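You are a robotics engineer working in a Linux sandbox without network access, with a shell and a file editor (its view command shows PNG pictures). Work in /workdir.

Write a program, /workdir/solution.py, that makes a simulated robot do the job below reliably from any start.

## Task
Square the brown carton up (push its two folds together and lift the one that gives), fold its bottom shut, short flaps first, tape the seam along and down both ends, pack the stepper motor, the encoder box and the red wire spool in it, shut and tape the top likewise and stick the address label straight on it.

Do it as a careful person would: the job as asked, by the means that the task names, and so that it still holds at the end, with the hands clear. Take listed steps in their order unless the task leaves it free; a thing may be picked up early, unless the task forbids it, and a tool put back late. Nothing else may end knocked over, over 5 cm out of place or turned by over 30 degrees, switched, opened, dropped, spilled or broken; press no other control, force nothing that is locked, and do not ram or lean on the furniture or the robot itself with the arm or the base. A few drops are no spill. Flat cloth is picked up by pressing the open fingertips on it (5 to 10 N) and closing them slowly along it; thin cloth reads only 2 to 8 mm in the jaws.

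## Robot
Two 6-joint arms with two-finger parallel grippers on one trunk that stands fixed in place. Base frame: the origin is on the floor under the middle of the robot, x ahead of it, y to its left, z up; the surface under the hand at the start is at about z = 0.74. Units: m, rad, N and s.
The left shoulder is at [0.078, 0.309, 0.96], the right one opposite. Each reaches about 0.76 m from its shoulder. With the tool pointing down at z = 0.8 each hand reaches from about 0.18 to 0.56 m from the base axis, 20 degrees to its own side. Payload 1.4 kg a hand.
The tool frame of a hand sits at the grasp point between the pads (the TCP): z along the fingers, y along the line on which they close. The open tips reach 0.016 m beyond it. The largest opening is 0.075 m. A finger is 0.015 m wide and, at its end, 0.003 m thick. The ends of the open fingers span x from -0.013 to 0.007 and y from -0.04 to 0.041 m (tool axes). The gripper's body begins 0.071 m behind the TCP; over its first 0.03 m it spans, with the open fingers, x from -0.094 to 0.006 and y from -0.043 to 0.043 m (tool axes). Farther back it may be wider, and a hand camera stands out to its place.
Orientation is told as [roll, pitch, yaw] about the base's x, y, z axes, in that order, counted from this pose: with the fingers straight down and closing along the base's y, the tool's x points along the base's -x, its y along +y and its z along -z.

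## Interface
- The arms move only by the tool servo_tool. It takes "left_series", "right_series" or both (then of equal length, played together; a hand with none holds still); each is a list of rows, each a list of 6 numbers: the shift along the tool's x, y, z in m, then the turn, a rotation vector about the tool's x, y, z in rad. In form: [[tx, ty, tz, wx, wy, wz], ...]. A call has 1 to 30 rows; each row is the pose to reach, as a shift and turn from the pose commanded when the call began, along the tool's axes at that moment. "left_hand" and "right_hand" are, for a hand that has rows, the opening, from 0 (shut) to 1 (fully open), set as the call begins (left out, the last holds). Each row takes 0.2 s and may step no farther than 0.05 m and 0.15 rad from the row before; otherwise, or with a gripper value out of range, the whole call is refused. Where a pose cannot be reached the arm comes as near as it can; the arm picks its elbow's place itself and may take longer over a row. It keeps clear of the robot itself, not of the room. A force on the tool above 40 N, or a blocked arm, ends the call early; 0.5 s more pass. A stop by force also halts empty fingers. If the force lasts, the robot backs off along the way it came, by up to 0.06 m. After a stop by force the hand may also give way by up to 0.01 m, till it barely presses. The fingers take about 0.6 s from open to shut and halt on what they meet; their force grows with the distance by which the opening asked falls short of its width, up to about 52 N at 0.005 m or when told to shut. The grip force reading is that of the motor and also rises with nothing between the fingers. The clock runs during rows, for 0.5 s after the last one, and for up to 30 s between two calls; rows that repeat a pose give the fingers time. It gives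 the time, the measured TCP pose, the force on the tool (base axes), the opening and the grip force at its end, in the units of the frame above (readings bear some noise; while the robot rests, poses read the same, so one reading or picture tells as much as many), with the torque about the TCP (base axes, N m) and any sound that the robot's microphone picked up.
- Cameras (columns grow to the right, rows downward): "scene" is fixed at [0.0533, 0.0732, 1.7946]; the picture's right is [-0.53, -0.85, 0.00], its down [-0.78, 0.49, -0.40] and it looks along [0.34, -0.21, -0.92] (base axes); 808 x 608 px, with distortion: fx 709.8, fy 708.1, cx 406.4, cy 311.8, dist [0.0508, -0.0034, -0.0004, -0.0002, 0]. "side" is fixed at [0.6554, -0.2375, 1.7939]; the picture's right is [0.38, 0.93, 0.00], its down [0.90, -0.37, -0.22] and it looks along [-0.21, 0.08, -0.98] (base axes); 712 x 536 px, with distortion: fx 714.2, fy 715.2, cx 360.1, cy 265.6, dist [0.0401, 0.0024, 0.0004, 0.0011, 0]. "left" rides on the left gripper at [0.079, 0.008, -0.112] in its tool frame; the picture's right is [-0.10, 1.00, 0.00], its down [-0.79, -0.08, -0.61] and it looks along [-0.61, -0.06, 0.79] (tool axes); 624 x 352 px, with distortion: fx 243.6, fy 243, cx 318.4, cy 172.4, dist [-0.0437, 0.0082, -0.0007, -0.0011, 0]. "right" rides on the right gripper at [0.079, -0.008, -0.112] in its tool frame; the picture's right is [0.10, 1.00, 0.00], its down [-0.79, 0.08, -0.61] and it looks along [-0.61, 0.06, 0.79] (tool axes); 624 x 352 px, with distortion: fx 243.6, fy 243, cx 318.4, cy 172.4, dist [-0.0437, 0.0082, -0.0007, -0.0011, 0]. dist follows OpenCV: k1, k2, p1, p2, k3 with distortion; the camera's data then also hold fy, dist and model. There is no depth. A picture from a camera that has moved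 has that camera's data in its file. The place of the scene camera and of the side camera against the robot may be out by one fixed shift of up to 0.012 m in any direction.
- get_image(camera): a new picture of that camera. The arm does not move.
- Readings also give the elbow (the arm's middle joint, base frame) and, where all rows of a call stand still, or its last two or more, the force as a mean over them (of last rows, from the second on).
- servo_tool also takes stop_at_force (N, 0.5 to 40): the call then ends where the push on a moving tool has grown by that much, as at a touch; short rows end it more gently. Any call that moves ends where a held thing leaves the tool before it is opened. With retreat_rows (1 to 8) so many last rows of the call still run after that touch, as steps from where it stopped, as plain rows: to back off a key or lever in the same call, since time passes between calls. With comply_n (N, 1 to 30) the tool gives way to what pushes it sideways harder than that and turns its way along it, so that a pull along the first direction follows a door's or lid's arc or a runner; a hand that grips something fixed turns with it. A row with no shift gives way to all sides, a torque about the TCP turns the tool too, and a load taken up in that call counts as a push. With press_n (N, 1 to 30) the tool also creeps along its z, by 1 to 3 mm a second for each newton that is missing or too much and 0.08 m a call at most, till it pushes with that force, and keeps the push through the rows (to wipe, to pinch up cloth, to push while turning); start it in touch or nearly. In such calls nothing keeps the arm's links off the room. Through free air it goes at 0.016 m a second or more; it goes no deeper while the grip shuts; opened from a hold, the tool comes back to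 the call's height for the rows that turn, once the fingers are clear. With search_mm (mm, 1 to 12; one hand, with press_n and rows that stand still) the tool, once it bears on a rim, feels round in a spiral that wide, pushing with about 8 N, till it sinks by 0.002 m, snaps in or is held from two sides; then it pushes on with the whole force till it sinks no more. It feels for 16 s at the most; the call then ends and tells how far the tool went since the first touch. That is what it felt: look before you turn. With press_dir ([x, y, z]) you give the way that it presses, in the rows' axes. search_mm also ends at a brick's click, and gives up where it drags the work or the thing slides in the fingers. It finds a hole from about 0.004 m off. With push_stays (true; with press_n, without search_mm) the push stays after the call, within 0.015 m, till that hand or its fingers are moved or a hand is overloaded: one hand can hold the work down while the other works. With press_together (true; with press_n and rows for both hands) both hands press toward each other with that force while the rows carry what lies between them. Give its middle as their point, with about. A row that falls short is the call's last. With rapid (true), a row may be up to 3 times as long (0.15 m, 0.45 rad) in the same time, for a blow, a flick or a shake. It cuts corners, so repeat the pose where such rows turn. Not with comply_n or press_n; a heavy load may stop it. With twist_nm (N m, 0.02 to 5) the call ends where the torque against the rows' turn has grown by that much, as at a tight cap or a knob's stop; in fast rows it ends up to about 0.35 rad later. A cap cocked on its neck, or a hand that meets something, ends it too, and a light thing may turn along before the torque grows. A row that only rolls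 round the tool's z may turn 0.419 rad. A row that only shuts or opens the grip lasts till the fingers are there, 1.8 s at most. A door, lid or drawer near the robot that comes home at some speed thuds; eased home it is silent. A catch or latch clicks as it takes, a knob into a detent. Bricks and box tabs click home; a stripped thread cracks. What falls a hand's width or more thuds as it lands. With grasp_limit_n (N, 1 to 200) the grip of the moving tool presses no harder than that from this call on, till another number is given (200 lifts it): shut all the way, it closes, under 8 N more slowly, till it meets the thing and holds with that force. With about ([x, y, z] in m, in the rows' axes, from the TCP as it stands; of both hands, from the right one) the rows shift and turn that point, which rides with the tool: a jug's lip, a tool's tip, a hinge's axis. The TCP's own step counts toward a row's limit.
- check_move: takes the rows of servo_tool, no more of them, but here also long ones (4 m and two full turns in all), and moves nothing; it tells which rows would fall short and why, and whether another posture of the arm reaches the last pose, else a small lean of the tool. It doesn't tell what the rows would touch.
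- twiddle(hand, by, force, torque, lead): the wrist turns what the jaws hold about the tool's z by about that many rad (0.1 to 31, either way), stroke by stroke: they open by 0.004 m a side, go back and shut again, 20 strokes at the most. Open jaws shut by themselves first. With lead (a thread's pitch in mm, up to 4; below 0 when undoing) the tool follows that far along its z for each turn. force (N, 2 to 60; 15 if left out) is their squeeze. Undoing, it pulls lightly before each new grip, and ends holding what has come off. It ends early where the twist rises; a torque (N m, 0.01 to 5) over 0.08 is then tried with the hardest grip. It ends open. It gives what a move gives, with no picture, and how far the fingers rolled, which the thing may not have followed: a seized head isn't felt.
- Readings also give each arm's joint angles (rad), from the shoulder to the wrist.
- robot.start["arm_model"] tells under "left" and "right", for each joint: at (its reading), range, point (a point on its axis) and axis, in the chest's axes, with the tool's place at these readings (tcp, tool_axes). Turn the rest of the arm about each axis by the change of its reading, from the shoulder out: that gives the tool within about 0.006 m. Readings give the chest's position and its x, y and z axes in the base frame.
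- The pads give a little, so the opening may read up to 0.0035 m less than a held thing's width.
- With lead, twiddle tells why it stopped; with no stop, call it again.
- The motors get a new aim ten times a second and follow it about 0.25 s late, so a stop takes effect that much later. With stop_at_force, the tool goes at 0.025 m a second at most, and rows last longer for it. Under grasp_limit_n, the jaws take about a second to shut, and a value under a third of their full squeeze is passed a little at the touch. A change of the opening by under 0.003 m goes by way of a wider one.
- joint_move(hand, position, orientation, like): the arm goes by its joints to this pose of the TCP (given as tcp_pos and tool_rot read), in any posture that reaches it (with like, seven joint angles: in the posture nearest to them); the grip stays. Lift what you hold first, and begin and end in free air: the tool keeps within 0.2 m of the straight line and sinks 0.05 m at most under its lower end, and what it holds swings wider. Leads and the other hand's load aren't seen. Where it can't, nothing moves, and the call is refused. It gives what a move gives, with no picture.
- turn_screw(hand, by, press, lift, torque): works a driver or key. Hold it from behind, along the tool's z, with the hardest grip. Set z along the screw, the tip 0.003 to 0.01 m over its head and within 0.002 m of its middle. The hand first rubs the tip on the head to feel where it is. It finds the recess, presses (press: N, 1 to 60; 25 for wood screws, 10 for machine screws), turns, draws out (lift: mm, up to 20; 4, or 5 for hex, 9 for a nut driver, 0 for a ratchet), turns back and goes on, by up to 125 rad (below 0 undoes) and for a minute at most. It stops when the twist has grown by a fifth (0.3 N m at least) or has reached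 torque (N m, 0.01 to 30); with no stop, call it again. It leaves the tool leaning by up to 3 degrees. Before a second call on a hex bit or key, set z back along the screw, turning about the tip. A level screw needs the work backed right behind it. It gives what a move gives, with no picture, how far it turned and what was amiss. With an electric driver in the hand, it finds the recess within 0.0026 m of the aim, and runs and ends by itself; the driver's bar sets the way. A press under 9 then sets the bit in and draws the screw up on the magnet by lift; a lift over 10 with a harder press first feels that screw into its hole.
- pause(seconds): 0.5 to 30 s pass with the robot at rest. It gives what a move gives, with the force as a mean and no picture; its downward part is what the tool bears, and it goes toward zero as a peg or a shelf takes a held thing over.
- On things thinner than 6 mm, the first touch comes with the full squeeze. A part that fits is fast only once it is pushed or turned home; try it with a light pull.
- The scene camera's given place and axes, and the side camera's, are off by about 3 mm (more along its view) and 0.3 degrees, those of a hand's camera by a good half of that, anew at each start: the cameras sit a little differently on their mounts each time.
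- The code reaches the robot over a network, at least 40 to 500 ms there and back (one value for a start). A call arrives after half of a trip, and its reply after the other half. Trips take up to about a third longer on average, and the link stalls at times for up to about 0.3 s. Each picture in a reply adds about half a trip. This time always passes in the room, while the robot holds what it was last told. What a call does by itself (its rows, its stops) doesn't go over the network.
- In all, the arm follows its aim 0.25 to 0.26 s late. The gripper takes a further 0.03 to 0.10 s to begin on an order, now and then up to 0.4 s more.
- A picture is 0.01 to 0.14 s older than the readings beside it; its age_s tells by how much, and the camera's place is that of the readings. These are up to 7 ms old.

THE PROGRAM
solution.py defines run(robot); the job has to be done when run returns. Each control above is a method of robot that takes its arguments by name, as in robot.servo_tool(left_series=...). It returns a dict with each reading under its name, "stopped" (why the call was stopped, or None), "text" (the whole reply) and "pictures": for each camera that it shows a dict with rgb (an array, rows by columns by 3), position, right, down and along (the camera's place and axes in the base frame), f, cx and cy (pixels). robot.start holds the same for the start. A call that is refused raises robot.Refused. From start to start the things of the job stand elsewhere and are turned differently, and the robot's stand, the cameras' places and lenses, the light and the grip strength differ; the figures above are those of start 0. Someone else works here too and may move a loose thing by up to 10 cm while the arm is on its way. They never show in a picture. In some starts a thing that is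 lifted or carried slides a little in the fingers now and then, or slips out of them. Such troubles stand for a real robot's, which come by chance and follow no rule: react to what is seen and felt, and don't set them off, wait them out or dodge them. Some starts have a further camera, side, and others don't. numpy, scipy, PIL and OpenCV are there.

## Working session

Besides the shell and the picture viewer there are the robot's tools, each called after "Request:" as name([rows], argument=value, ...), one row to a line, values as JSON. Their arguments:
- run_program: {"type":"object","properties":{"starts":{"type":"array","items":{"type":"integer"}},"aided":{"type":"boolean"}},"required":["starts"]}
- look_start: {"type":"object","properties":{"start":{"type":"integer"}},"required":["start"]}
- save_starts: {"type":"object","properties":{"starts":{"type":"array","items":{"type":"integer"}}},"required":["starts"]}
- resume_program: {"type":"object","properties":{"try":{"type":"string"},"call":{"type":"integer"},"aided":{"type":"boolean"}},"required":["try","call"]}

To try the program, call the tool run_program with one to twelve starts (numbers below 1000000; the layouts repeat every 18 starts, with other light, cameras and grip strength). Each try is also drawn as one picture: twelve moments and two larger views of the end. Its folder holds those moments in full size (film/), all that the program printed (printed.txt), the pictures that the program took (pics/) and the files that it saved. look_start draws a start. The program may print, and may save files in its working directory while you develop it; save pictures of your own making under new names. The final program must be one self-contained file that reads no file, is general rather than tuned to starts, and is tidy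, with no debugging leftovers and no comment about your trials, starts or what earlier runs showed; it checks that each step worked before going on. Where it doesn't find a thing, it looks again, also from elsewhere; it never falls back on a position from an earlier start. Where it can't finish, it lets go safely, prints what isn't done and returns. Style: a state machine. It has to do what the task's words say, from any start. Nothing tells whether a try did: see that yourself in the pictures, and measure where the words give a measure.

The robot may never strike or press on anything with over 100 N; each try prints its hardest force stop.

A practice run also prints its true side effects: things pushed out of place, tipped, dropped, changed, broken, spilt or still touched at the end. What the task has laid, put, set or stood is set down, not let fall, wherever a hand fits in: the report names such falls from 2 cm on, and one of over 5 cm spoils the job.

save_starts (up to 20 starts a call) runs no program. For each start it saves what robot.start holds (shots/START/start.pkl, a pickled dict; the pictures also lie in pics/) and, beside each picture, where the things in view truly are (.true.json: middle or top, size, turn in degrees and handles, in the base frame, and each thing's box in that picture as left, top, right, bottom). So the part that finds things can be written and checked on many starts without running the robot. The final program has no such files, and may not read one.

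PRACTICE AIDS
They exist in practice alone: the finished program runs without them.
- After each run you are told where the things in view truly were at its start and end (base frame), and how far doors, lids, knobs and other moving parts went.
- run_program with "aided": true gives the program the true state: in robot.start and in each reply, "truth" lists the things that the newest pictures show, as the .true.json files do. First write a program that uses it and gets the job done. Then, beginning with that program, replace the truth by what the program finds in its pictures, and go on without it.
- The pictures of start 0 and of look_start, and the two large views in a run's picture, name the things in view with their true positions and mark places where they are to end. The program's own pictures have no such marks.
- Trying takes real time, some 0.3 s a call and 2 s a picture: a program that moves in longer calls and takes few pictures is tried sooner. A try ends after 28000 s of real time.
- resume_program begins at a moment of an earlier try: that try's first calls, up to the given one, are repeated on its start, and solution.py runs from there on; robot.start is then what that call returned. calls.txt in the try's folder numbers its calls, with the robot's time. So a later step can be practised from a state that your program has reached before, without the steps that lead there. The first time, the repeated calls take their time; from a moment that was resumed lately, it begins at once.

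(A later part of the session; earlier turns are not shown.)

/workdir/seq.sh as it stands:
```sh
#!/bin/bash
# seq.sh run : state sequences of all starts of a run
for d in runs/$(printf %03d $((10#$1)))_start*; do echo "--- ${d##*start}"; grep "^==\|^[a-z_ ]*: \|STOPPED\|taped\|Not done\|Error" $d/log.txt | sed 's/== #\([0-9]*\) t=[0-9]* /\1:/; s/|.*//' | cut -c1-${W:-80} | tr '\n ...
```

Request:
run_program(starts=[0,1,2,4,6], aided=true)

```text
start 0: the program ran to its end; ended at 772 s after 379 calls; force stops 1, the hardest at 40 N; side effects: none; picture: runs/049_start0/film.png
truly, at the start (base frame, m): brown carton middle [0.403, -0.182, 0.742], turned -102.0 degrees; stepper motor middle [0.262, 0.188, 0.77], turned -16.0 degrees; brown carton inside top [0.364, -0.174, 0.823], turned -102.0 degrees; encoder box middle [0.319, 0.038, 0.762], turned -28.0 degrees; red wire spool middle [0.429, 0.018, 0.759], turned 152.0 degrees; address label middle [0.541, 0.103, 0.815], turned -97.0 degrees; brown carton left bottom flap middle [0.328, -0.135, 0.748], turned to 0.0 degrees (shut 90.0, open 0.0); brown carton front bottom flap middle [0.318, -0.164, 0.742], turned to 0.0 degrees (shut 90.0, open 0.0); brown carton left wall middle [0.409, -0.152, 0.748], turned to 2.0 degrees (shut 90.0, open 0.0); brown carton back bottom flap middle [0.286, -0.321, 0.751], turned to 0.0 degrees (shut 90.0, open 0.0); brown carton back wall middle [0.371, -0.338, 0.751], turned to 178.0 degrees (shut 90.0, open 0.0); brown carton left top flap middle [0.49, -0.169, 0.748], turned to 0.0 degrees (shut 90.0, open 0.0); brown carton front top flap middle [0.488, -0.199, 0.742], turned to 0.0 degrees (shut 90.0, open 0.0); brown carton back top flap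 middle [0.455, -0.356, 0.751], turned to 0.0 degrees (shut 90.0, open 0.0); label feeder middle [0.576, 0.099, 0.777], turned -97.0 degrees; carton leaflet middle [0.723, -0.229, 0.873], turned -79.0 degrees
truly, at the end (base frame, m): brown carton middle [0.519, -0.157, 0.787], turned -89.0 degrees; stepper motor middle [0.278, 0.202, 0.77], turned -40.0 degrees; brown carton inside top [0.438, -0.159, 0.748], turned -89.0 degrees; encoder box middle [0.439, -0.108, 0.77], turned 85.0 degrees; red wire spool middle [0.354, 0.129, 0.759], turned -97.0 degrees; address label middle [0.541, 0.103, 0.815], turned -97.0 degrees; brown carton right top flap middle [0.442, -0.3, 0.861], turned to -39.4 degrees (shut 90.0, open 0.0); red tape gun middle [0.464, -0.567, 0.769], turned 15.0 degrees; brown carton right wall middle [0.44, -0.274, 0.787], turned to 87.6 degrees (shut 90.0, open 0.0); brown carton back top flap middle [0.356, -0.167, 0.874], turned to 0.6 degrees (shut 90.0, open 0.0); brown carton back wall middle [0.356, -0.167, 0.787], turned to 92.4 degrees (shut 90.0, open 0.0); brown carton right bottom flap middle [0.438, -0.233, 0.746], turned to 89.9 degrees (shut 90.0, open 0.0); brown carton back bottom flap middle [0.397, -0.166, 0.742], turned to 90.1 degrees (shut 90.0, open 0.0); brown carton front top flap middle [0.518, -0.157, 0.874], turned to 1.2 degrees (shut 90.0, open 0.0)
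truly, parts that move: brown carton left bottom flap turns from 90 (shut) to 0 (open) degrees: 0 at the start, 0 to 129 on the way, 89.9 at the end; brown carton front bottom flap turns from 90 (shut) to 0 (open) degrees: 0 at the start, -1.4 to 90.3 on the way, 90.2 at the end; brown carton left wall turns from 90 (shut) to 0 (open) degrees: 2 at the start, 2 to 135 on the way, 87.6 at the end; brown carton back bottom flap turns from 90 (shut) to 0 (open) degrees: 0 at the start, -1.5 to 90.3 on the way, 90.1 at the end; brown carton back wall turns from 90 (shut) to 0 (open) degrees: 178 at the start, 45 to 178 on the way, 92.4 at the end; brown carton left top flap turns from 90 (shut) to 0 (open) degrees: 0 at the start, -73.6 to 0 on the way, -36.2 at the end; brown carton front top flap turns from 90 (shut) to 0 (open) degrees: 0 at the start, -3.2 to 1.8 on the way, 1.2 at the end; brown carton back top flap turns from 90 (shut) to 0 (open) degrees: 0 at the start, 0 to 5.6 on the way, 0.6 at the end

start 1: the program ran to its end; ended at 1161 s after 499 calls; force stops 0; side effects: none; picture: runs/049_start1/film.png
truly, at the start (base frame, m): brown carton middle [0.359, -0.122, 0.742], turned -81.0 degrees; stepper motor middle [0.3, 0.215, 0.77], turned -160.0 degrees; brown carton inside top [0.32, -0.128, 0.823], turned -81.0 degrees; encoder box middle [0.247, 0.125, 0.762], turned 59.0 degrees; red wire spool middle [0.359, 0.117, 0.759], turned -27.0 degrees; address label middle [0.51, 0.14, 0.815], turned -104.0 degrees; brown carton left bottom flap middle [0.273, -0.105, 0.748], turned to 0.0 degrees (shut 90.0, open 0.0); brown carton front bottom flap middle [0.273, -0.136, 0.742], turned to 0.0 degrees (shut 90.0, open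 0.0); brown carton left wall middle [0.354, -0.093, 0.748], turned to 2.0 degrees (shut 90.0, open 0.0); label feeder middle [0.545, 0.131, 0.777], turned -104.0 degrees; brown carton back bottom flap middle [0.298, -0.294, 0.751], turned to 0.0 degrees (shut 90.0, open 0.0); brown carton back wall middle [0.383, -0.28, 0.751], turned to 178.0 degrees (shut 90.0, open 0.0); brown carton left top flap middle [0.436, -0.08, 0.748], turned to 0.0 degrees (shut 90.0, open 0.0); brown carton right bottom flap middle [0.306, -0.323, 0.745], turned to -0.0 degrees (shut 90.0, open 0.0); brown carton front top flap middle [0.444, -0.109, 0.742], turned to 0.0 degrees (shut 90.0, open 0.0); brown carton right wall middle [0.388, -0.31, 0.745], turned to 2.0 degrees (shut 90.0, open 0.0)
truly, at the end (base frame, m): brown carton middle [0.454, -0.119, 0.787], turned -58.0 degrees; stepper motor middle [0.369, -0.164, 0.775], turned -62.0 degrees; brown carton inside top [0.385, -0.163, 0.748], turned -58.0 degrees; encoder box middle [0.414, -0.223, 0.77], turned 132.0 degrees; red wire spool middle [0.342, -0.099, 0.766], turned -21.0 degrees; address label middle [0.331, -0.162, 0.835], turned -147.0 degrees; red tape gun middle [0.406, -0.521, 0.769], turned 13.0 degrees; brown carton right top flap middle [0.423, -0.224, 0.829], turned to 90.0 degrees (shut 90.0, open 0.0); brown carton back wall middle [0.316, -0.208, 0.787], turned to 90.5 degrees (shut 90.0, open 0.0); brown carton back top flap middle [0.351, -0.186, 0.833], turned to 90.1 degrees (shut 90.0, open 0.0); brown carton right wall middle [0.445, -0.258, 0.787], turned to 89.5 degrees (shut 90.0, open 0.0); brown carton back bottom flap middle [0.351, -0.186, 0.742], turned to 90.0 degrees (shut 90.0, open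 0.0); brown carton front top flap middle [0.419, -0.141, 0.833], turned to 90.2 degrees (shut 90.0, open 0.0); brown carton left top flap middle [0.347, -0.103, 0.829], turned to 90.0 degrees (shut 90.0, open 0.0)
truly, parts that move: brown carton left bottom flap turns from 90 (shut) to 0 (open) degrees: 0 at the start, 0 to 131 on the way, 89.7 at the end; brown carton front bottom flap turns from 90 (shut) to 0 (open) degrees: 0 at the start, 0 to 90.3 on the way, 90 at the end; brown carton left wall turns from 90 (shut) to 0 (open) degrees: 2 at the start, 2 to 135 on the way, 89.5 at the end; brown carton back bottom flap turns from 90 (shut) to 0 (open) degrees: 0 at the start, 0 to 90.3 on the way, 90 at the end; brown carton back wall turns from 90 (shut) to 0 (open) degrees: 178 at the start, 45 to 178 on the way, 90.5 at the end; brown carton left top flap turns from 90 (shut) to 0 (open) degrees: 0 at the start, -80.2 to 118.5 on the way, 90 at the end; brown carton right bottom flap turns from 90 (shut) to 0 (open) degrees: -0 at the start, -0 to 142.3 on the way, 89.7 at the end; brown carton front top flap turns from 90 (shut) to 0 (open) degrees: 0 at the start, -2.9 to 90.3 on the way, 90.2 at the end

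start 2: the program ran to its end; ended at 357 s after 159 calls; force stops 0; side effects: none; picture: runs/049_start2/film.png
truly, at the start (base frame, m): stepper motor middle [0.481, 0.156, 0.77], turned -58.0 degrees; brown carton inside top [0.296, -0.208, 0.823], turned -84.0 degrees; encoder box middle [0.371, 0.098, 0.762], turned -42.0 degrees; red wire spool middle [0.31, -0.034, 0.759], turned -121.0 degrees; address label middle [0.55, 0.029, 0.815], turned -95.0 degrees; brown carton left wall middle [0.332, -0.174, 0.748], turned to 2.0 degrees (shut 90.0, open 0.0); brown carton left bottom flap middle [0.25, -0.183, 0.748], turned to 0.0 degrees (shut 90.0, open 0.0); brown carton front bottom flap middle [0.249, -0.213, 0.742], turned to 0.0 degrees (shut 90.0, open 0.0); brown carton left top flap middle [0.414, -0.165, 0.748], turned to 0.0 degrees (shut 90.0, open 0.0); brown carton front top flap middle [0.421, -0.194, 0.742], turned to 0.0 degrees (shut 90.0, open 0.0); brown carton back wall middle [0.353, -0.363, 0.751], turned to 178.0 degrees (shut 90.0, open 0.0); brown carton back bottom flap middle [0.267, -0.372, 0.751], turned to 0.0 degrees (shut 90.0, open 0.0); brown carton back top flap middle [0.439, -0.353, 0.751], turned to 0.0 degrees (shut 90.0, open 0.0); brown carton right wall middle [0.356, -0.393, 0.745], turned to 2.0 degrees (shut 90.0, open 0.0); brown carton right bottom flap middle [0.274, -0.402, 0.745], turned to -0.0 degrees (shut 90.0, open 0.0); brown carton right top flap middle [0.438, -0.383, 0.745], turned to -0.0 degrees (shut 90.0, open 0.0)
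truly, at the end (base frame, m): brown carton middle [0.352, -0.161, 0.866], turned -85.0 degrees; stepper motor middle [0.481, 0.156, 0.77], turned -58.0 degrees; brown carton inside top [0.434, -0.154, 0.906], turned -85.0 degrees; encoder box middle [0.369, 0.145, 0.762], turned -61.0 degrees; red wire spool middle [0.274, 0.128, 0.759], turned 0.0 degrees; address label middle [0.55, 0.029, 0.815], turned -95.0 degrees; red tape gun middle [0.444, -0.561, 0.769], turned 10.0 degrees; brown carton right wall middle [0.443, -0.268, 0.866], turned to 88.3 degrees (shut 90.0, open 0.0); brown carton right bottom flap middle [0.441, -0.229, 0.919], turned to 74.4 degrees (shut 90.0, open 0.0); brown carton front bottom flap middle [0.352, -0.161, 0.953], turned to 0.3 degrees (shut 90.0, open 0.0); brown carton right top flap middle [0.443, -0.268, 0.784], turned to -0.0 degrees (shut 90.0, open 0.0); brown carton front top flap middle [0.353, -0.161, 0.78], turned to 1.8 degrees (shut 90.0, open 0.0); brown carton back bottom flap middle [0.516, -0.152, 0.953], turned to 0.0 degrees (shut 90.0, open 0.0); brown carton back wall middle [0.516, -0.152, 0.866], turned to 91.7 degrees (shut 90.0, open 0.0); brown carton left bottom flap middle [0.427, -0.083, 0.923], turned to 69.2 degrees (shut 90.0, open 0.0)
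truly, parts that move: brown carton left wall turns from 90 (shut) to 0 (open) degrees: 2 at the start, 2 to 135 on the way, 88.3 at the end; brown carton left bottom flap turns from 90 (shut) to 0 (open) degrees: 0 at the start, 0 to 131.1 on the way, 69.2 at the end; brown carton front bottom flap turns from 90 (shut) to 0 (open) degrees: 0 at the start, 0 to 0.3 on the way, 0.3 at the end; brown carton left top flap turns from 90 (shut) to 0 (open) degrees: 0 at the start, 0 to 0 on the way, 0 at the end; brown carton front top flap turns from 90 (shut) to 0 (open) degrees: 0 at the start, 0 to 2 on the way, 1.8 at the end; brown carton back wall turns from 90 (shut) to 0 (open) degrees: 178 at the start, 45 to 178 on the way, 91.7 at the end; brown carton back bottom flap turns from 90 (shut) to 0 (open) degrees: 0 at the start, 0 to 0 on the way, 0 at the end; brown carton back top flap turns from 90 (shut) to 0 (open) degrees: 0 at the start, 0 to 1.8 on the way, 1.8 at the end

start 4: the program ran to its end; ended at 529 s after 251 calls; force stops 0; side effects: none; picture: runs/049_start4/film.png
truly, at the start (base frame, m): brown carton middle [0.503, -0.122, 0.742], turned -71.0 degrees; stepper motor middle [0.682, -0.048, 0.77], turned -71.0 degrees; brown carton inside top [0.466, -0.136, 0.823], turned -71.0 degrees; encoder box middle [0.506, 0.149, 0.762], turned 149.0 degrees; red wire spool middle [0.405, 0.048, 0.759], turned 105.0 degrees; address label middle [0.664, 0.167, 0.815], turned -70.0 degrees; brown carton left bottom flap middle [0.416, -0.121, 0.748], turned to 0.0 degrees (shut 90.0, open 0.0); brown carton front bottom flap middle [0.422, -0.151, 0.742], turned to 0.0 degrees (shut 90.0, open 0.0); brown carton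 left wall middle [0.493, -0.094, 0.748], turned to 2.0 degrees (shut 90.0, open 0.0); brown carton back bottom flap middle [0.475, -0.302, 0.751], turned to 0.0 degrees (shut 90.0, open 0.0); brown carton right bottom flap middle [0.489, -0.329, 0.745], turned to -0.0 degrees (shut 90.0, open 0.0); brown carton left top flap middle [0.571, -0.067, 0.748], turned to 0.0 degrees (shut 90.0, open 0.0); brown carton back wall middle [0.557, -0.273, 0.751], turned to 178.0 degrees (shut 90.0, open 0.0); brown carton front top flap middle [0.585, -0.094, 0.742], turned to 0.0 degrees (shut 90.0, open 0.0); brown carton right wall middle [0.567, -0.302, 0.745], turned to 2.0 degrees (shut 90.0, open 0.0); brown carton back top flap middle [0.638, -0.245, 0.751], turned to 0.0 degrees (shut 90.0, open 0.0)
truly, at the end (base frame, m): brown carton middle [0.413, -0.214, 0.866], turned -37.0 degrees; stepper motor middle [0.682, -0.048, 0.77], turned -71.0 degrees; brown carton inside top [0.462, -0.149, 0.906], turned -37.0 degrees; encoder box middle [0.491, 0.179, 0.762], turned -135.0 degrees; red wire spool middle [0.389, 0.178, 0.759], turned -155.0 degrees; address label middle [0.664, 0.167, 0.815], turned -70.0 degrees; brown carton front bottom flap middle [0.437, -0.182, 0.912], turned to 90.2 degrees (shut 90.0, open 0.0); brown carton front top flap middle [0.414, -0.214, 0.78], turned to 1.0 degrees (shut 90.0, open 0.0); red tape gun middle [0.562, -0.513, 0.769], turned 29.0 degrees; brown carton right bottom flap middle [0.523, -0.192, 0.908], turned to 90.0 degrees (shut 90.0, open 0.0); brown carton left bottom flap middle [0.406, -0.109, 0.908], turned to 90.0 degrees (shut 90.0, open 0.0); brown carton right wall middle [0.554, -0.217, 0.866], turned to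 87.6 degrees (shut 90.0, open 0.0); brown carton left wall middle [0.375, -0.084, 0.866], turned to 87.6 degrees (shut 90.0, open 0.0); brown carton back bottom flap middle [0.492, -0.119, 0.912], turned to 90.3 degrees (shut 90.0, open 0.0)
truly, parts that move: brown carton left bottom flap turns from 90 (shut) to 0 (open) degrees: 0 at the start, 0 to 125.6 on the way, 90 at the end; brown carton front bottom flap turns from 90 (shut) to 0 (open) degrees: 0 at the start, 0 to 90.3 on the way, 90.2 at the end; brown carton left wall turns from 90 (shut) to 0 (open) degrees: 2 at the start, 2 to 135 on the way, 87.6 at the end; brown carton back bottom flap turns from 90 (shut) to 0 (open) degrees: 0 at the start, -1.3 to 90.3 on the way, 90.3 at the end; brown carton right bottom flap turns from 90 (shut) to 0 (open) degrees: -0 at the start, -0 to 140.4 on the way, 90 at the end; brown carton left top flap turns from 90 (shut) to 0 (open) degrees: 0 at the start, 0 to 0 on the way, -0 at the end; brown carton back wall turns from 90 (shut) to 0 (open) degrees: 178 at the start, 45 to 178 on the way, 92.4 at the end; brown carton front top flap turns from 90 (shut) to 0 (open) degrees: 0 at the start, -1.8 to 2.1 on the way, 1 at the end

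start 6: the program ran to its end; ended at 383 s after 163 calls; force stops 1, the hardest at 40 N; side effects: none; picture: runs/049_start6/film.png
truly, at the start (base frame, m): brown carton middle [0.468, -0.158, 0.742], turned -98.0 degrees; stepper motor middle [0.332, 0.115, 0.77], turned 41.0 degrees; brown carton inside top [0.429, -0.152, 0.823], turned -98.0 degrees; encoder box middle [0.535, 0.058, 0.762], turned -140.0 degrees; red wire spool middle [0.627, -0.021, 0.759], turned -4.0 degrees; address label middle [0.625, 0.092, 0.815], turned -88.0 degrees; brown carton front bottom flap middle [0.382, -0.146, 0.742], turned to 0.0 degrees (shut 90.0, open 0.0); brown carton left bottom flap middle [0.39, -0.117, 0.748], turned to 0.0 degrees (shut 90.0, open 0.0); brown carton back bottom flap middle [0.361, -0.304, 0.751], turned to 0.0 degrees (shut 90.0, open 0.0); brown carton right bottom flap middle [0.36, -0.335, 0.745], turned to -0.0 degrees (shut 90.0, open 0.0); brown carton left wall middle [0.472, -0.128, 0.748], turned to 2.0 degrees (shut 90.0, open 0.0); brown carton back wall middle [0.446, -0.316, 0.751], turned to 178.0 degrees (shut 90.0, open 0.0); brown carton right wall middle [0.442, -0.346, 0.745], turned to 2.0 degrees (shut 90.0, open 0.0); brown carton left top flap middle [0.554, -0.139, 0.748], turned to 0.0 degrees (shut 90.0, open 0.0); brown carton front top flap middle [0.554, -0.169, 0.742], turned to 0.0 degrees (shut 90.0, open 0.0); brown carton back top flap middle [0.532, -0.328, 0.751], turned to 0.0 degrees (shut 90.0, open 0.0)
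truly, at the end (base frame, m): brown carton middle [0.346, -0.125, 0.866], turned -89.0 degrees; stepper motor middle [0.332, 0.115, 0.77], turned 41.0 degrees; brown carton inside top [0.428, -0.124, 0.906], turned -89.0 degrees; encoder box middle [0.535, 0.058, 0.762], turned -140.0 degrees; red wire spool middle [0.627, -0.021, 0.759], turned -4.0 degrees; address label middle [0.625, 0.092, 0.815], turned -88.0 degrees; brown carton right bottom flap middle [0.425, -0.263, 0.949], turned to -0.0 degrees (shut 90.0, open 0.0); brown carton right wall middle [0.425, -0.263, 0.866], turned to 70.1 degrees (shut 90.0, open 0.0); red tape gun middle [0.494, -0.561, 0.769], turned 10.0 degrees; brown carton right top flap middle [0.425, -0.263, 0.784], turned to -0.0 degrees (shut 90.0, open 0.0); brown carton front bottom flap middle [0.346, -0.125, 0.953], turned to 0.2 degrees (shut 90.0, open 0.0); brown carton back bottom flap middle [0.502, -0.176, 0.953], turned to -0.8 degrees (shut 90.0, open 0.0); brown carton back wall middle [0.501, -0.176, 0.866], turned to 109.9 degrees (shut 90.0, open 0.0); brown carton front top flap middle [0.346, -0.125, 0.78], turned to 0.5 degrees (shut 90.0, open 0.0); brown carton back top flap middle [0.501, -0.176, 0.78], turned to 0.7 degrees (shut 90.0, open 0.0)
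truly, parts that move: brown carton front bottom flap turns from 90 (shut) to 0 (open) degrees: 0 at the start, 0 to 0.3 on the way, 0.2 at the end; brown carton left bottom flap turns from 90 (shut) to 0 (open) degrees: 0 at the start, 0 to 12.3 on the way, 1 at the end; brown carton back bottom flap turns from 90 (shut) to 0 (open) degrees: 0 at the start, -1.1 to 0 on the way, -0.8 at the end; brown carton right bottom flap turns from 90 (shut) to 0 (open) degrees: -0 at the start, -0 to -0 on the way, -0 at the end; brown carton left wall turns from 90 (shut) to 0 (open) degrees: 2 at the start, 2 to 135 on the way, 70.1 at the end; brown carton back wall turns from 90 (shut) to 0 (open) degrees: 178 at the start, 45 to 178 on the way, 109.9 at the end; brown carton right wall turns from 90 (shut) to 0 (open) degrees: 2 at the start, 2 to 135 on the way, 70.1 at the end; brown carton left top flap turns from 90 (shut) to 0 (open) degrees: 0 at the start, 0 to 0 on the way, -0 at the end
```

```bash
cd /workdir && ls && ./seq.sh 49 && for s in 0 1 2 4 6; do echo "== $s"; grep "RECOVER\|STOPPED\|NOTE\|: the\|: a \|taped\| seam \| top \|paper\|Error\|TROUBLE" runs/049_start$s/log.txt | cut -c1-200; done
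```

```text
__pycache__
crop.sh
exp
last.sh
lg.sh
mk.sh
old
pics
runs
seq.sh
shots
solution.py
src
start0
tools
v
--- 0
0:survey 20:make_room 35:make_room 50:make_room 50:align 62:align 66:raise_fold 81:square_up #96 STOPPED in row 6 (right hand): the force on the tool passed it 98:square_up 104:stand_up 110:stand_up 114:fold_short 120:fold_short 141:fold_long 153:fold_far 159:turn 169:turn 173:take_gun 182:tape #215 taped [(2, 0), (7, 0), (3, 0)] 52  217:return_gun 224:check_seam 228:stand_up 234:stand_up 244:stand_up 248:flare 261:pack #272 STOPPED in row 7 (right hand): the held thing left the tool; t pack: a move ended early: stopped in row 7 (right hand): the held thing left the 277:pack 299:pack pack: the encoder box is not to be seen 317:pack pack: the encoder box is not to be seen 333:pack pack: the encoder box is not to be seen 349:pack pack: the encoder box is not to be seen 365:pack pack: the encoder box is not to be seen 379:end 
--- 1
0:survey 20:make_room 35:make_room 50:make_room 50:align 62:align 66:raise_fold 81:square_up 97:square_up 101:stand_up 107:stand_up 111:fold_short 120:fold_long 132:fold_far 138:turn 148:turn 152:take_gun 161:tape #192 taped [(3, 0), (9, 0), (3, 0)] 52  194:return_gun 201:check_seam 205:stand_up 211:stand_up 221:stand_up 225:flare 237:pack pack: the stepper motor was not gripped 251:pack pack: the stepper motor was not gripped 269:pack 291:pack 309:pack pack: the red wire spool is not to be seen 319:pack pack: the red wire spool is no longer where the hand can take it 335:pack 357:pack 375:pack 375:fold_short 384:fold_long 396:fold_far 402:turn 412:turn 416:take_gun 425:tape #457 taped [(3, 0), (8, 0), (4, 0)] 52  459:return_gun 465:check_seam 469:take_label 478:stick_label stick_label: a move ended early: out of reach 489:check_label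 495:tidy 499:None 499:end 
--- 2
0:survey 20:make_room 35:make_room 50:make_room 50:align 62:align 66:raise_fold 81:square_up 97:square_up 101:stand_up 107:stand_up 111:fold_short 120:fold_long fold_long: a pose is out of reach 124:fold_long fold_long: a pose is out of reach 131:fold_long fold_long: a pose is out of reach 138:fold_long fold_long: a pose is out of reach 145:fold_long fold_long: a pose is out of reach 152:fold_long fold_long: a pose is out of reach 159:end 
--- 4
0:survey 20:make_room make_room: the red wire spool was not gripped 33:make_room 50:make_room 65:make_room 65:align 76:align 80:raise_fold 95:square_up 111:square_up 115:stand_up 121:stand_up 125:fold_short 134:fold_long 146:fold_far 152:turn 162:turn 166:take_gun 175:tape #207 taped [(2, 0), (9, 0), (3, 0)] 52  209:return_gun 216:check_seam 220:turn turn: the hands have no room to take the carton 223:turn turn: the hands have no room to take the carton 230:turn turn: the hands have no room to take the carton 237:turn turn: the hands have no room to take the carton 244:turn turn: the hands have no room to take the carton 251:end 
--- 6
0:survey 20:make_room 20:align 31:align 35:raise_fold 50:square_up #66 STOPPED in row 7 (right hand): the force on the tool passed it 68:square_up 74:stand_up 80:stand_up 84:fold_short 90:fold_short 100:fold_short 110:fold_short 120:fold_short 130:fold_short 140:fold_short 150:fold_short 160:fold_short Not done: the job is left off at the step "fold short". 163:None 163:end 
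== 0
#96 STOPPED in row 6 (right hand): the force on the tool passed it
#215 NOTE heard: snap
#215 taped [(2, 0), (7, 0), (3, 0)] 52 |l 423,-58,912 lag -8,19,-73 F 2,0,13 |r 307,29,1037 lag 11,-19,16 F 0,7,-4 |=
#228 seam 40 [92, 93, 95, 97, 101, 104, 107, 109, 110, 111] |l 353,-19,998 lag -2,0,1 F 1,0,1 |r 370,-309,1003 lag 0,3,3 F 0,-5,1 |=
#238 top 0.970 0.000 0.147 0.207 0.269 |l 370,-13,965 lag -1,-1,5 F 0,0,-1 |r 343,-284,965 lag 2,-1,1 F 1,3,0 |=
#248 top 0.994 0.033 0.393 0.799 1.148 |l 354,-26,938 lag -1,-1,2 F 2,0,0 |r 367,-297,927 lag 0,-2,2 F 1,-1,0 |=
#272 STOPPED in row 7 (right hand): the held thing left the tool; t
pack: a move ended early: stopped in row 7 (right hand): the held thing left the tool; the commanded pose is now the measured one
#272 RECOVER |r 305,155,943 lag 0,0,0 F -4,-6,-2 |C519,-157,787 y-89 t90 bb:90 fb:90 lb:89 lt:-36 rb:89 
pack: the encoder box is not to be seen
#314 RECOVER |l 301,246,862 lag 0,0,-1 F -1,-1,2 |C519,-157,787 y-89 t90 bb:90 lb:89 lt:-36 rt:-39 
pack: the encoder box is not to be seen
#330 RECOVER |r 353,124,876 lag -1,-1,-1 F 1,3,0 |C519,-157,787 y-89 t90 bb:90 fb:90 lb:89 lt:-36 rb:89 
pack: the encoder box is not to be seen
#346 RECOVER |r 353,125,877 lag -1,-2,-2 F -2,-4,0 |C519,-157,787 y-89 t90 bb:90 fb:90 lb:89 lt:-36 rb:89 
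pack: the encoder box is not to be seen
#362 RECOVER |r 354,124,878 lag -3,-1,-3 F 5,8,1 |C519,-157,787 y-89 t90 bb:90 fb:90 lb:89 lt:-36 rb:89 
pack: the encoder box is not to be seen
#376 RECOVER |r 343,122,879 lag 0,0,0 F -3,-4,-1 |C519,-157,787 y-89 t90 bb:90 fb:90 lb:89 lt:-36 rb:89 
TOO MUCH TROUBLE
== 1
#192 NOTE heard: snap
#192 taped [(3, 0), (9, 0), (3, 0)] 52 |l 387,-60,912 lag 0,18,-79 F 0,0,14 |r 280,34,1035 lag 9,-21,15 F -1,3,-4 |=
#205 seam 40 [75, 95, 98, 101, 102, 106, 109, 110, 112, 113] |l 336,-27,1017 lag -1,0,3 F 2,-1,0 |r 335,-290,1027 lag 1,3,2 F -2,3,-1 |=
#215 top 1.000 0.000 0.048 0.167 0.229 |l 336,-17,973 lag -3,2,-1 F 2,0,0 |r 330,-301,963 lag -2,1,1 F 2,1,-3 |=
#225 top 1.000 0.062 0.305 0.744 1.134 |l 332,-15,936 lag -1,0,1 F 2,0,-1 |r 329,-302,925 lag 0,2,3 F 3,-3,-4 |=
pack: the stepper motor was not gripped
#248 RECOVER |r 301,268,842 lag -2,0,6 F 0,-2,-1 |=
pack: the stepper motor was not gripped
#266 RECOVER |l 318,202,835 lag -1,1,1 F -2,0,0 |C465,-160,787 y-89 t90 lb:89 lt:-40 rb:89 rt:-42 rw:89 
pack: the red wire spool is not to be seen
#316 RECOVER |r 235,144,844 lag -3,-2,3 F 5,7,-2 |C465,-160,787 y-89 t90 bb:90 fb:90 lb:89 lt:-40 rb:89 
pack: the red wire spool is no longer where the hand can take it
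#332 RECOVER |r 336,207,847 lag -1,2,-3 F -1,-3,0 |=
#457 NOTE heard: snap
#457 taped [(3, 0), (8, 0), (4, 0)] 52 |l 390,-57,836 lag -17,29,-67 F 0,-1,14 |r 286,36,958 lag 8,-24,12 F -2,10,-7 |=
#469 seam 40 [93, 97, 100, 102, 105, 107, 111, 112, 113, 114] |l 340,-24,940 lag -1,-1,3 F 0,-1,-1 |r 327,-308,929 lag -1,2,-1 F 1,-3,-2 |=
#485 NOTE left hand out of reach, approached as far as the arm can: row 3 (row 3: the arm would meet the robot's body; short by 0.009 m and 0.0 rad)
stick_label: a move ended early: out of reach
#485 RECOVER |l 313,-115,845 lag -6,11,-2 F 0,-2,0 |r 349,-182,839 lag -10,-5,-9 F 0,0,4 |=
#495 paper 1477 0.000 |l 372,-117,956 lag -2,-1,-3 F -4,3,-1 |r 308,-275,949 lag -1,3,-1 F 0,0,1 |C454,-119,787 y-58 t90 bb:90 bt:90 fb:90 ft:90 lb:89 lt:90 rt:90 rw:89 
== 2
fold_long: a pose is out of reach
#121 RECOVER |l 461,-21,944 lag 0,2,-4 F 1,0,2 |r 346,-312,1041 lag 0,0,1 F 0,-1,2 |=
fold_long: a pose is out of reach
#128 RECOVER |l 345,14,1025 lag -1,-1,-1 F -2,0,-1 |r 363,-268,1028 lag 0,-1,-1 F 3,0,2 |=
fold_long: a pose is out of reach
#135 RECOVER |l 344,14,1023 lag 0,-2,1 F 0,0,0 |r 363,-269,1026 lag 0,0,2 F -4,-2,-4 |=
fold_long: a pose is out of reach
#142 RECOVER |l 343,14,1024 lag 1,-2,0 F -1,2,-2 |r 363,-270,1028 lag 0,1,0 F 4,-1,3 |=
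fold_long: a pose is out of reach
#149 RECOVER |l 342,13,1025 lag 1,-2,-1 F -1,1,0 |r 364,-269,1028 lag -1,0,0 F 0,0,0 |=
fold_long: a pose is out of reach
#156 RECOVER |l 345,12,1024 lag 0,0,0 F -2,0,-1 |r 362,-269,1027 lag 2,1,1 F -1,-1,-2 |=
TOO MUCH TROUBLE
== 4
make_room: the red wire spool was not gripped
#30 RECOVER |l 410,49,809 lag 1,-1,3 F 7,-6,-1 |=
#207 NOTE heard: snap
#207 taped [(2, 0), (9, 0), (3, 0)] 52 |l 431,-55,912 lag -15,26,-74 F -1,-2,13 |r 318,27,1032 lag 8,-11,21 F -1,4,-5 |=
turn: the hands have no room to take the carton
#220 RECOVER |l 355,-15,998 lag -1,0,1 F 2,0,0 |r 374,-303,1003 lag -2,1,2 F 2,-4,-1 |=
turn: the hands have no room to take the carton
#227 RECOVER |l 373,20,1025 lag -1,0,0 F -2,1,-1 |r 393,-261,1026 lag -1,1,1 F -3,-1,-2 |=
turn: the hands have no room to take the carton
#234 RECOVER |l 373,19,1025 lag 0,-1,-1 F -2,1,-1 |r 394,-263,1027 lag -1,0,0 F 4,1,3 |=
turn: the hands have no room to take the carton
#241 RECOVER |l 374,17,1025 lag -1,0,-1 F -1,0,-1 |r 394,-263,1027 lag 0,0,1 F 2,0,1 |=
turn: the hands have no room to take the carton
#248 RECOVER |l 373,17,1025 lag 0,0,-1 F 0,0,1 |r 392,-262,1027 lag 1,0,0 F -6,-1,-6 |=
TOO MUCH TROUBLE
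== 6
#66 STOPPED in row 7 (right hand): the force on the tool passed it
#160 RECOVER |l 442,-11,863 lag -1,1,3 F 1,-2,-2 |r 420,-303,869 lag 1,-1,-4 F -2,5,0 |=
Not done: the job is left off at the step "fold short".
```

```bash
cd /workdir && wc src/*.py
```

```text
   167   1083   7815 src/base0.py
   148    870   7219 src/bot.py
    76    449   3370 src/carton.py
   119   1154   8446 src/dev.py
   195   1431  10028 src/find.py
  1008   7177  60231 src/job.py
   211   1083   7812 src/kin.py
   122    926   6617 src/plan.py
   248   1661  13731 src/see.py
  2294  15834 125269 total
```

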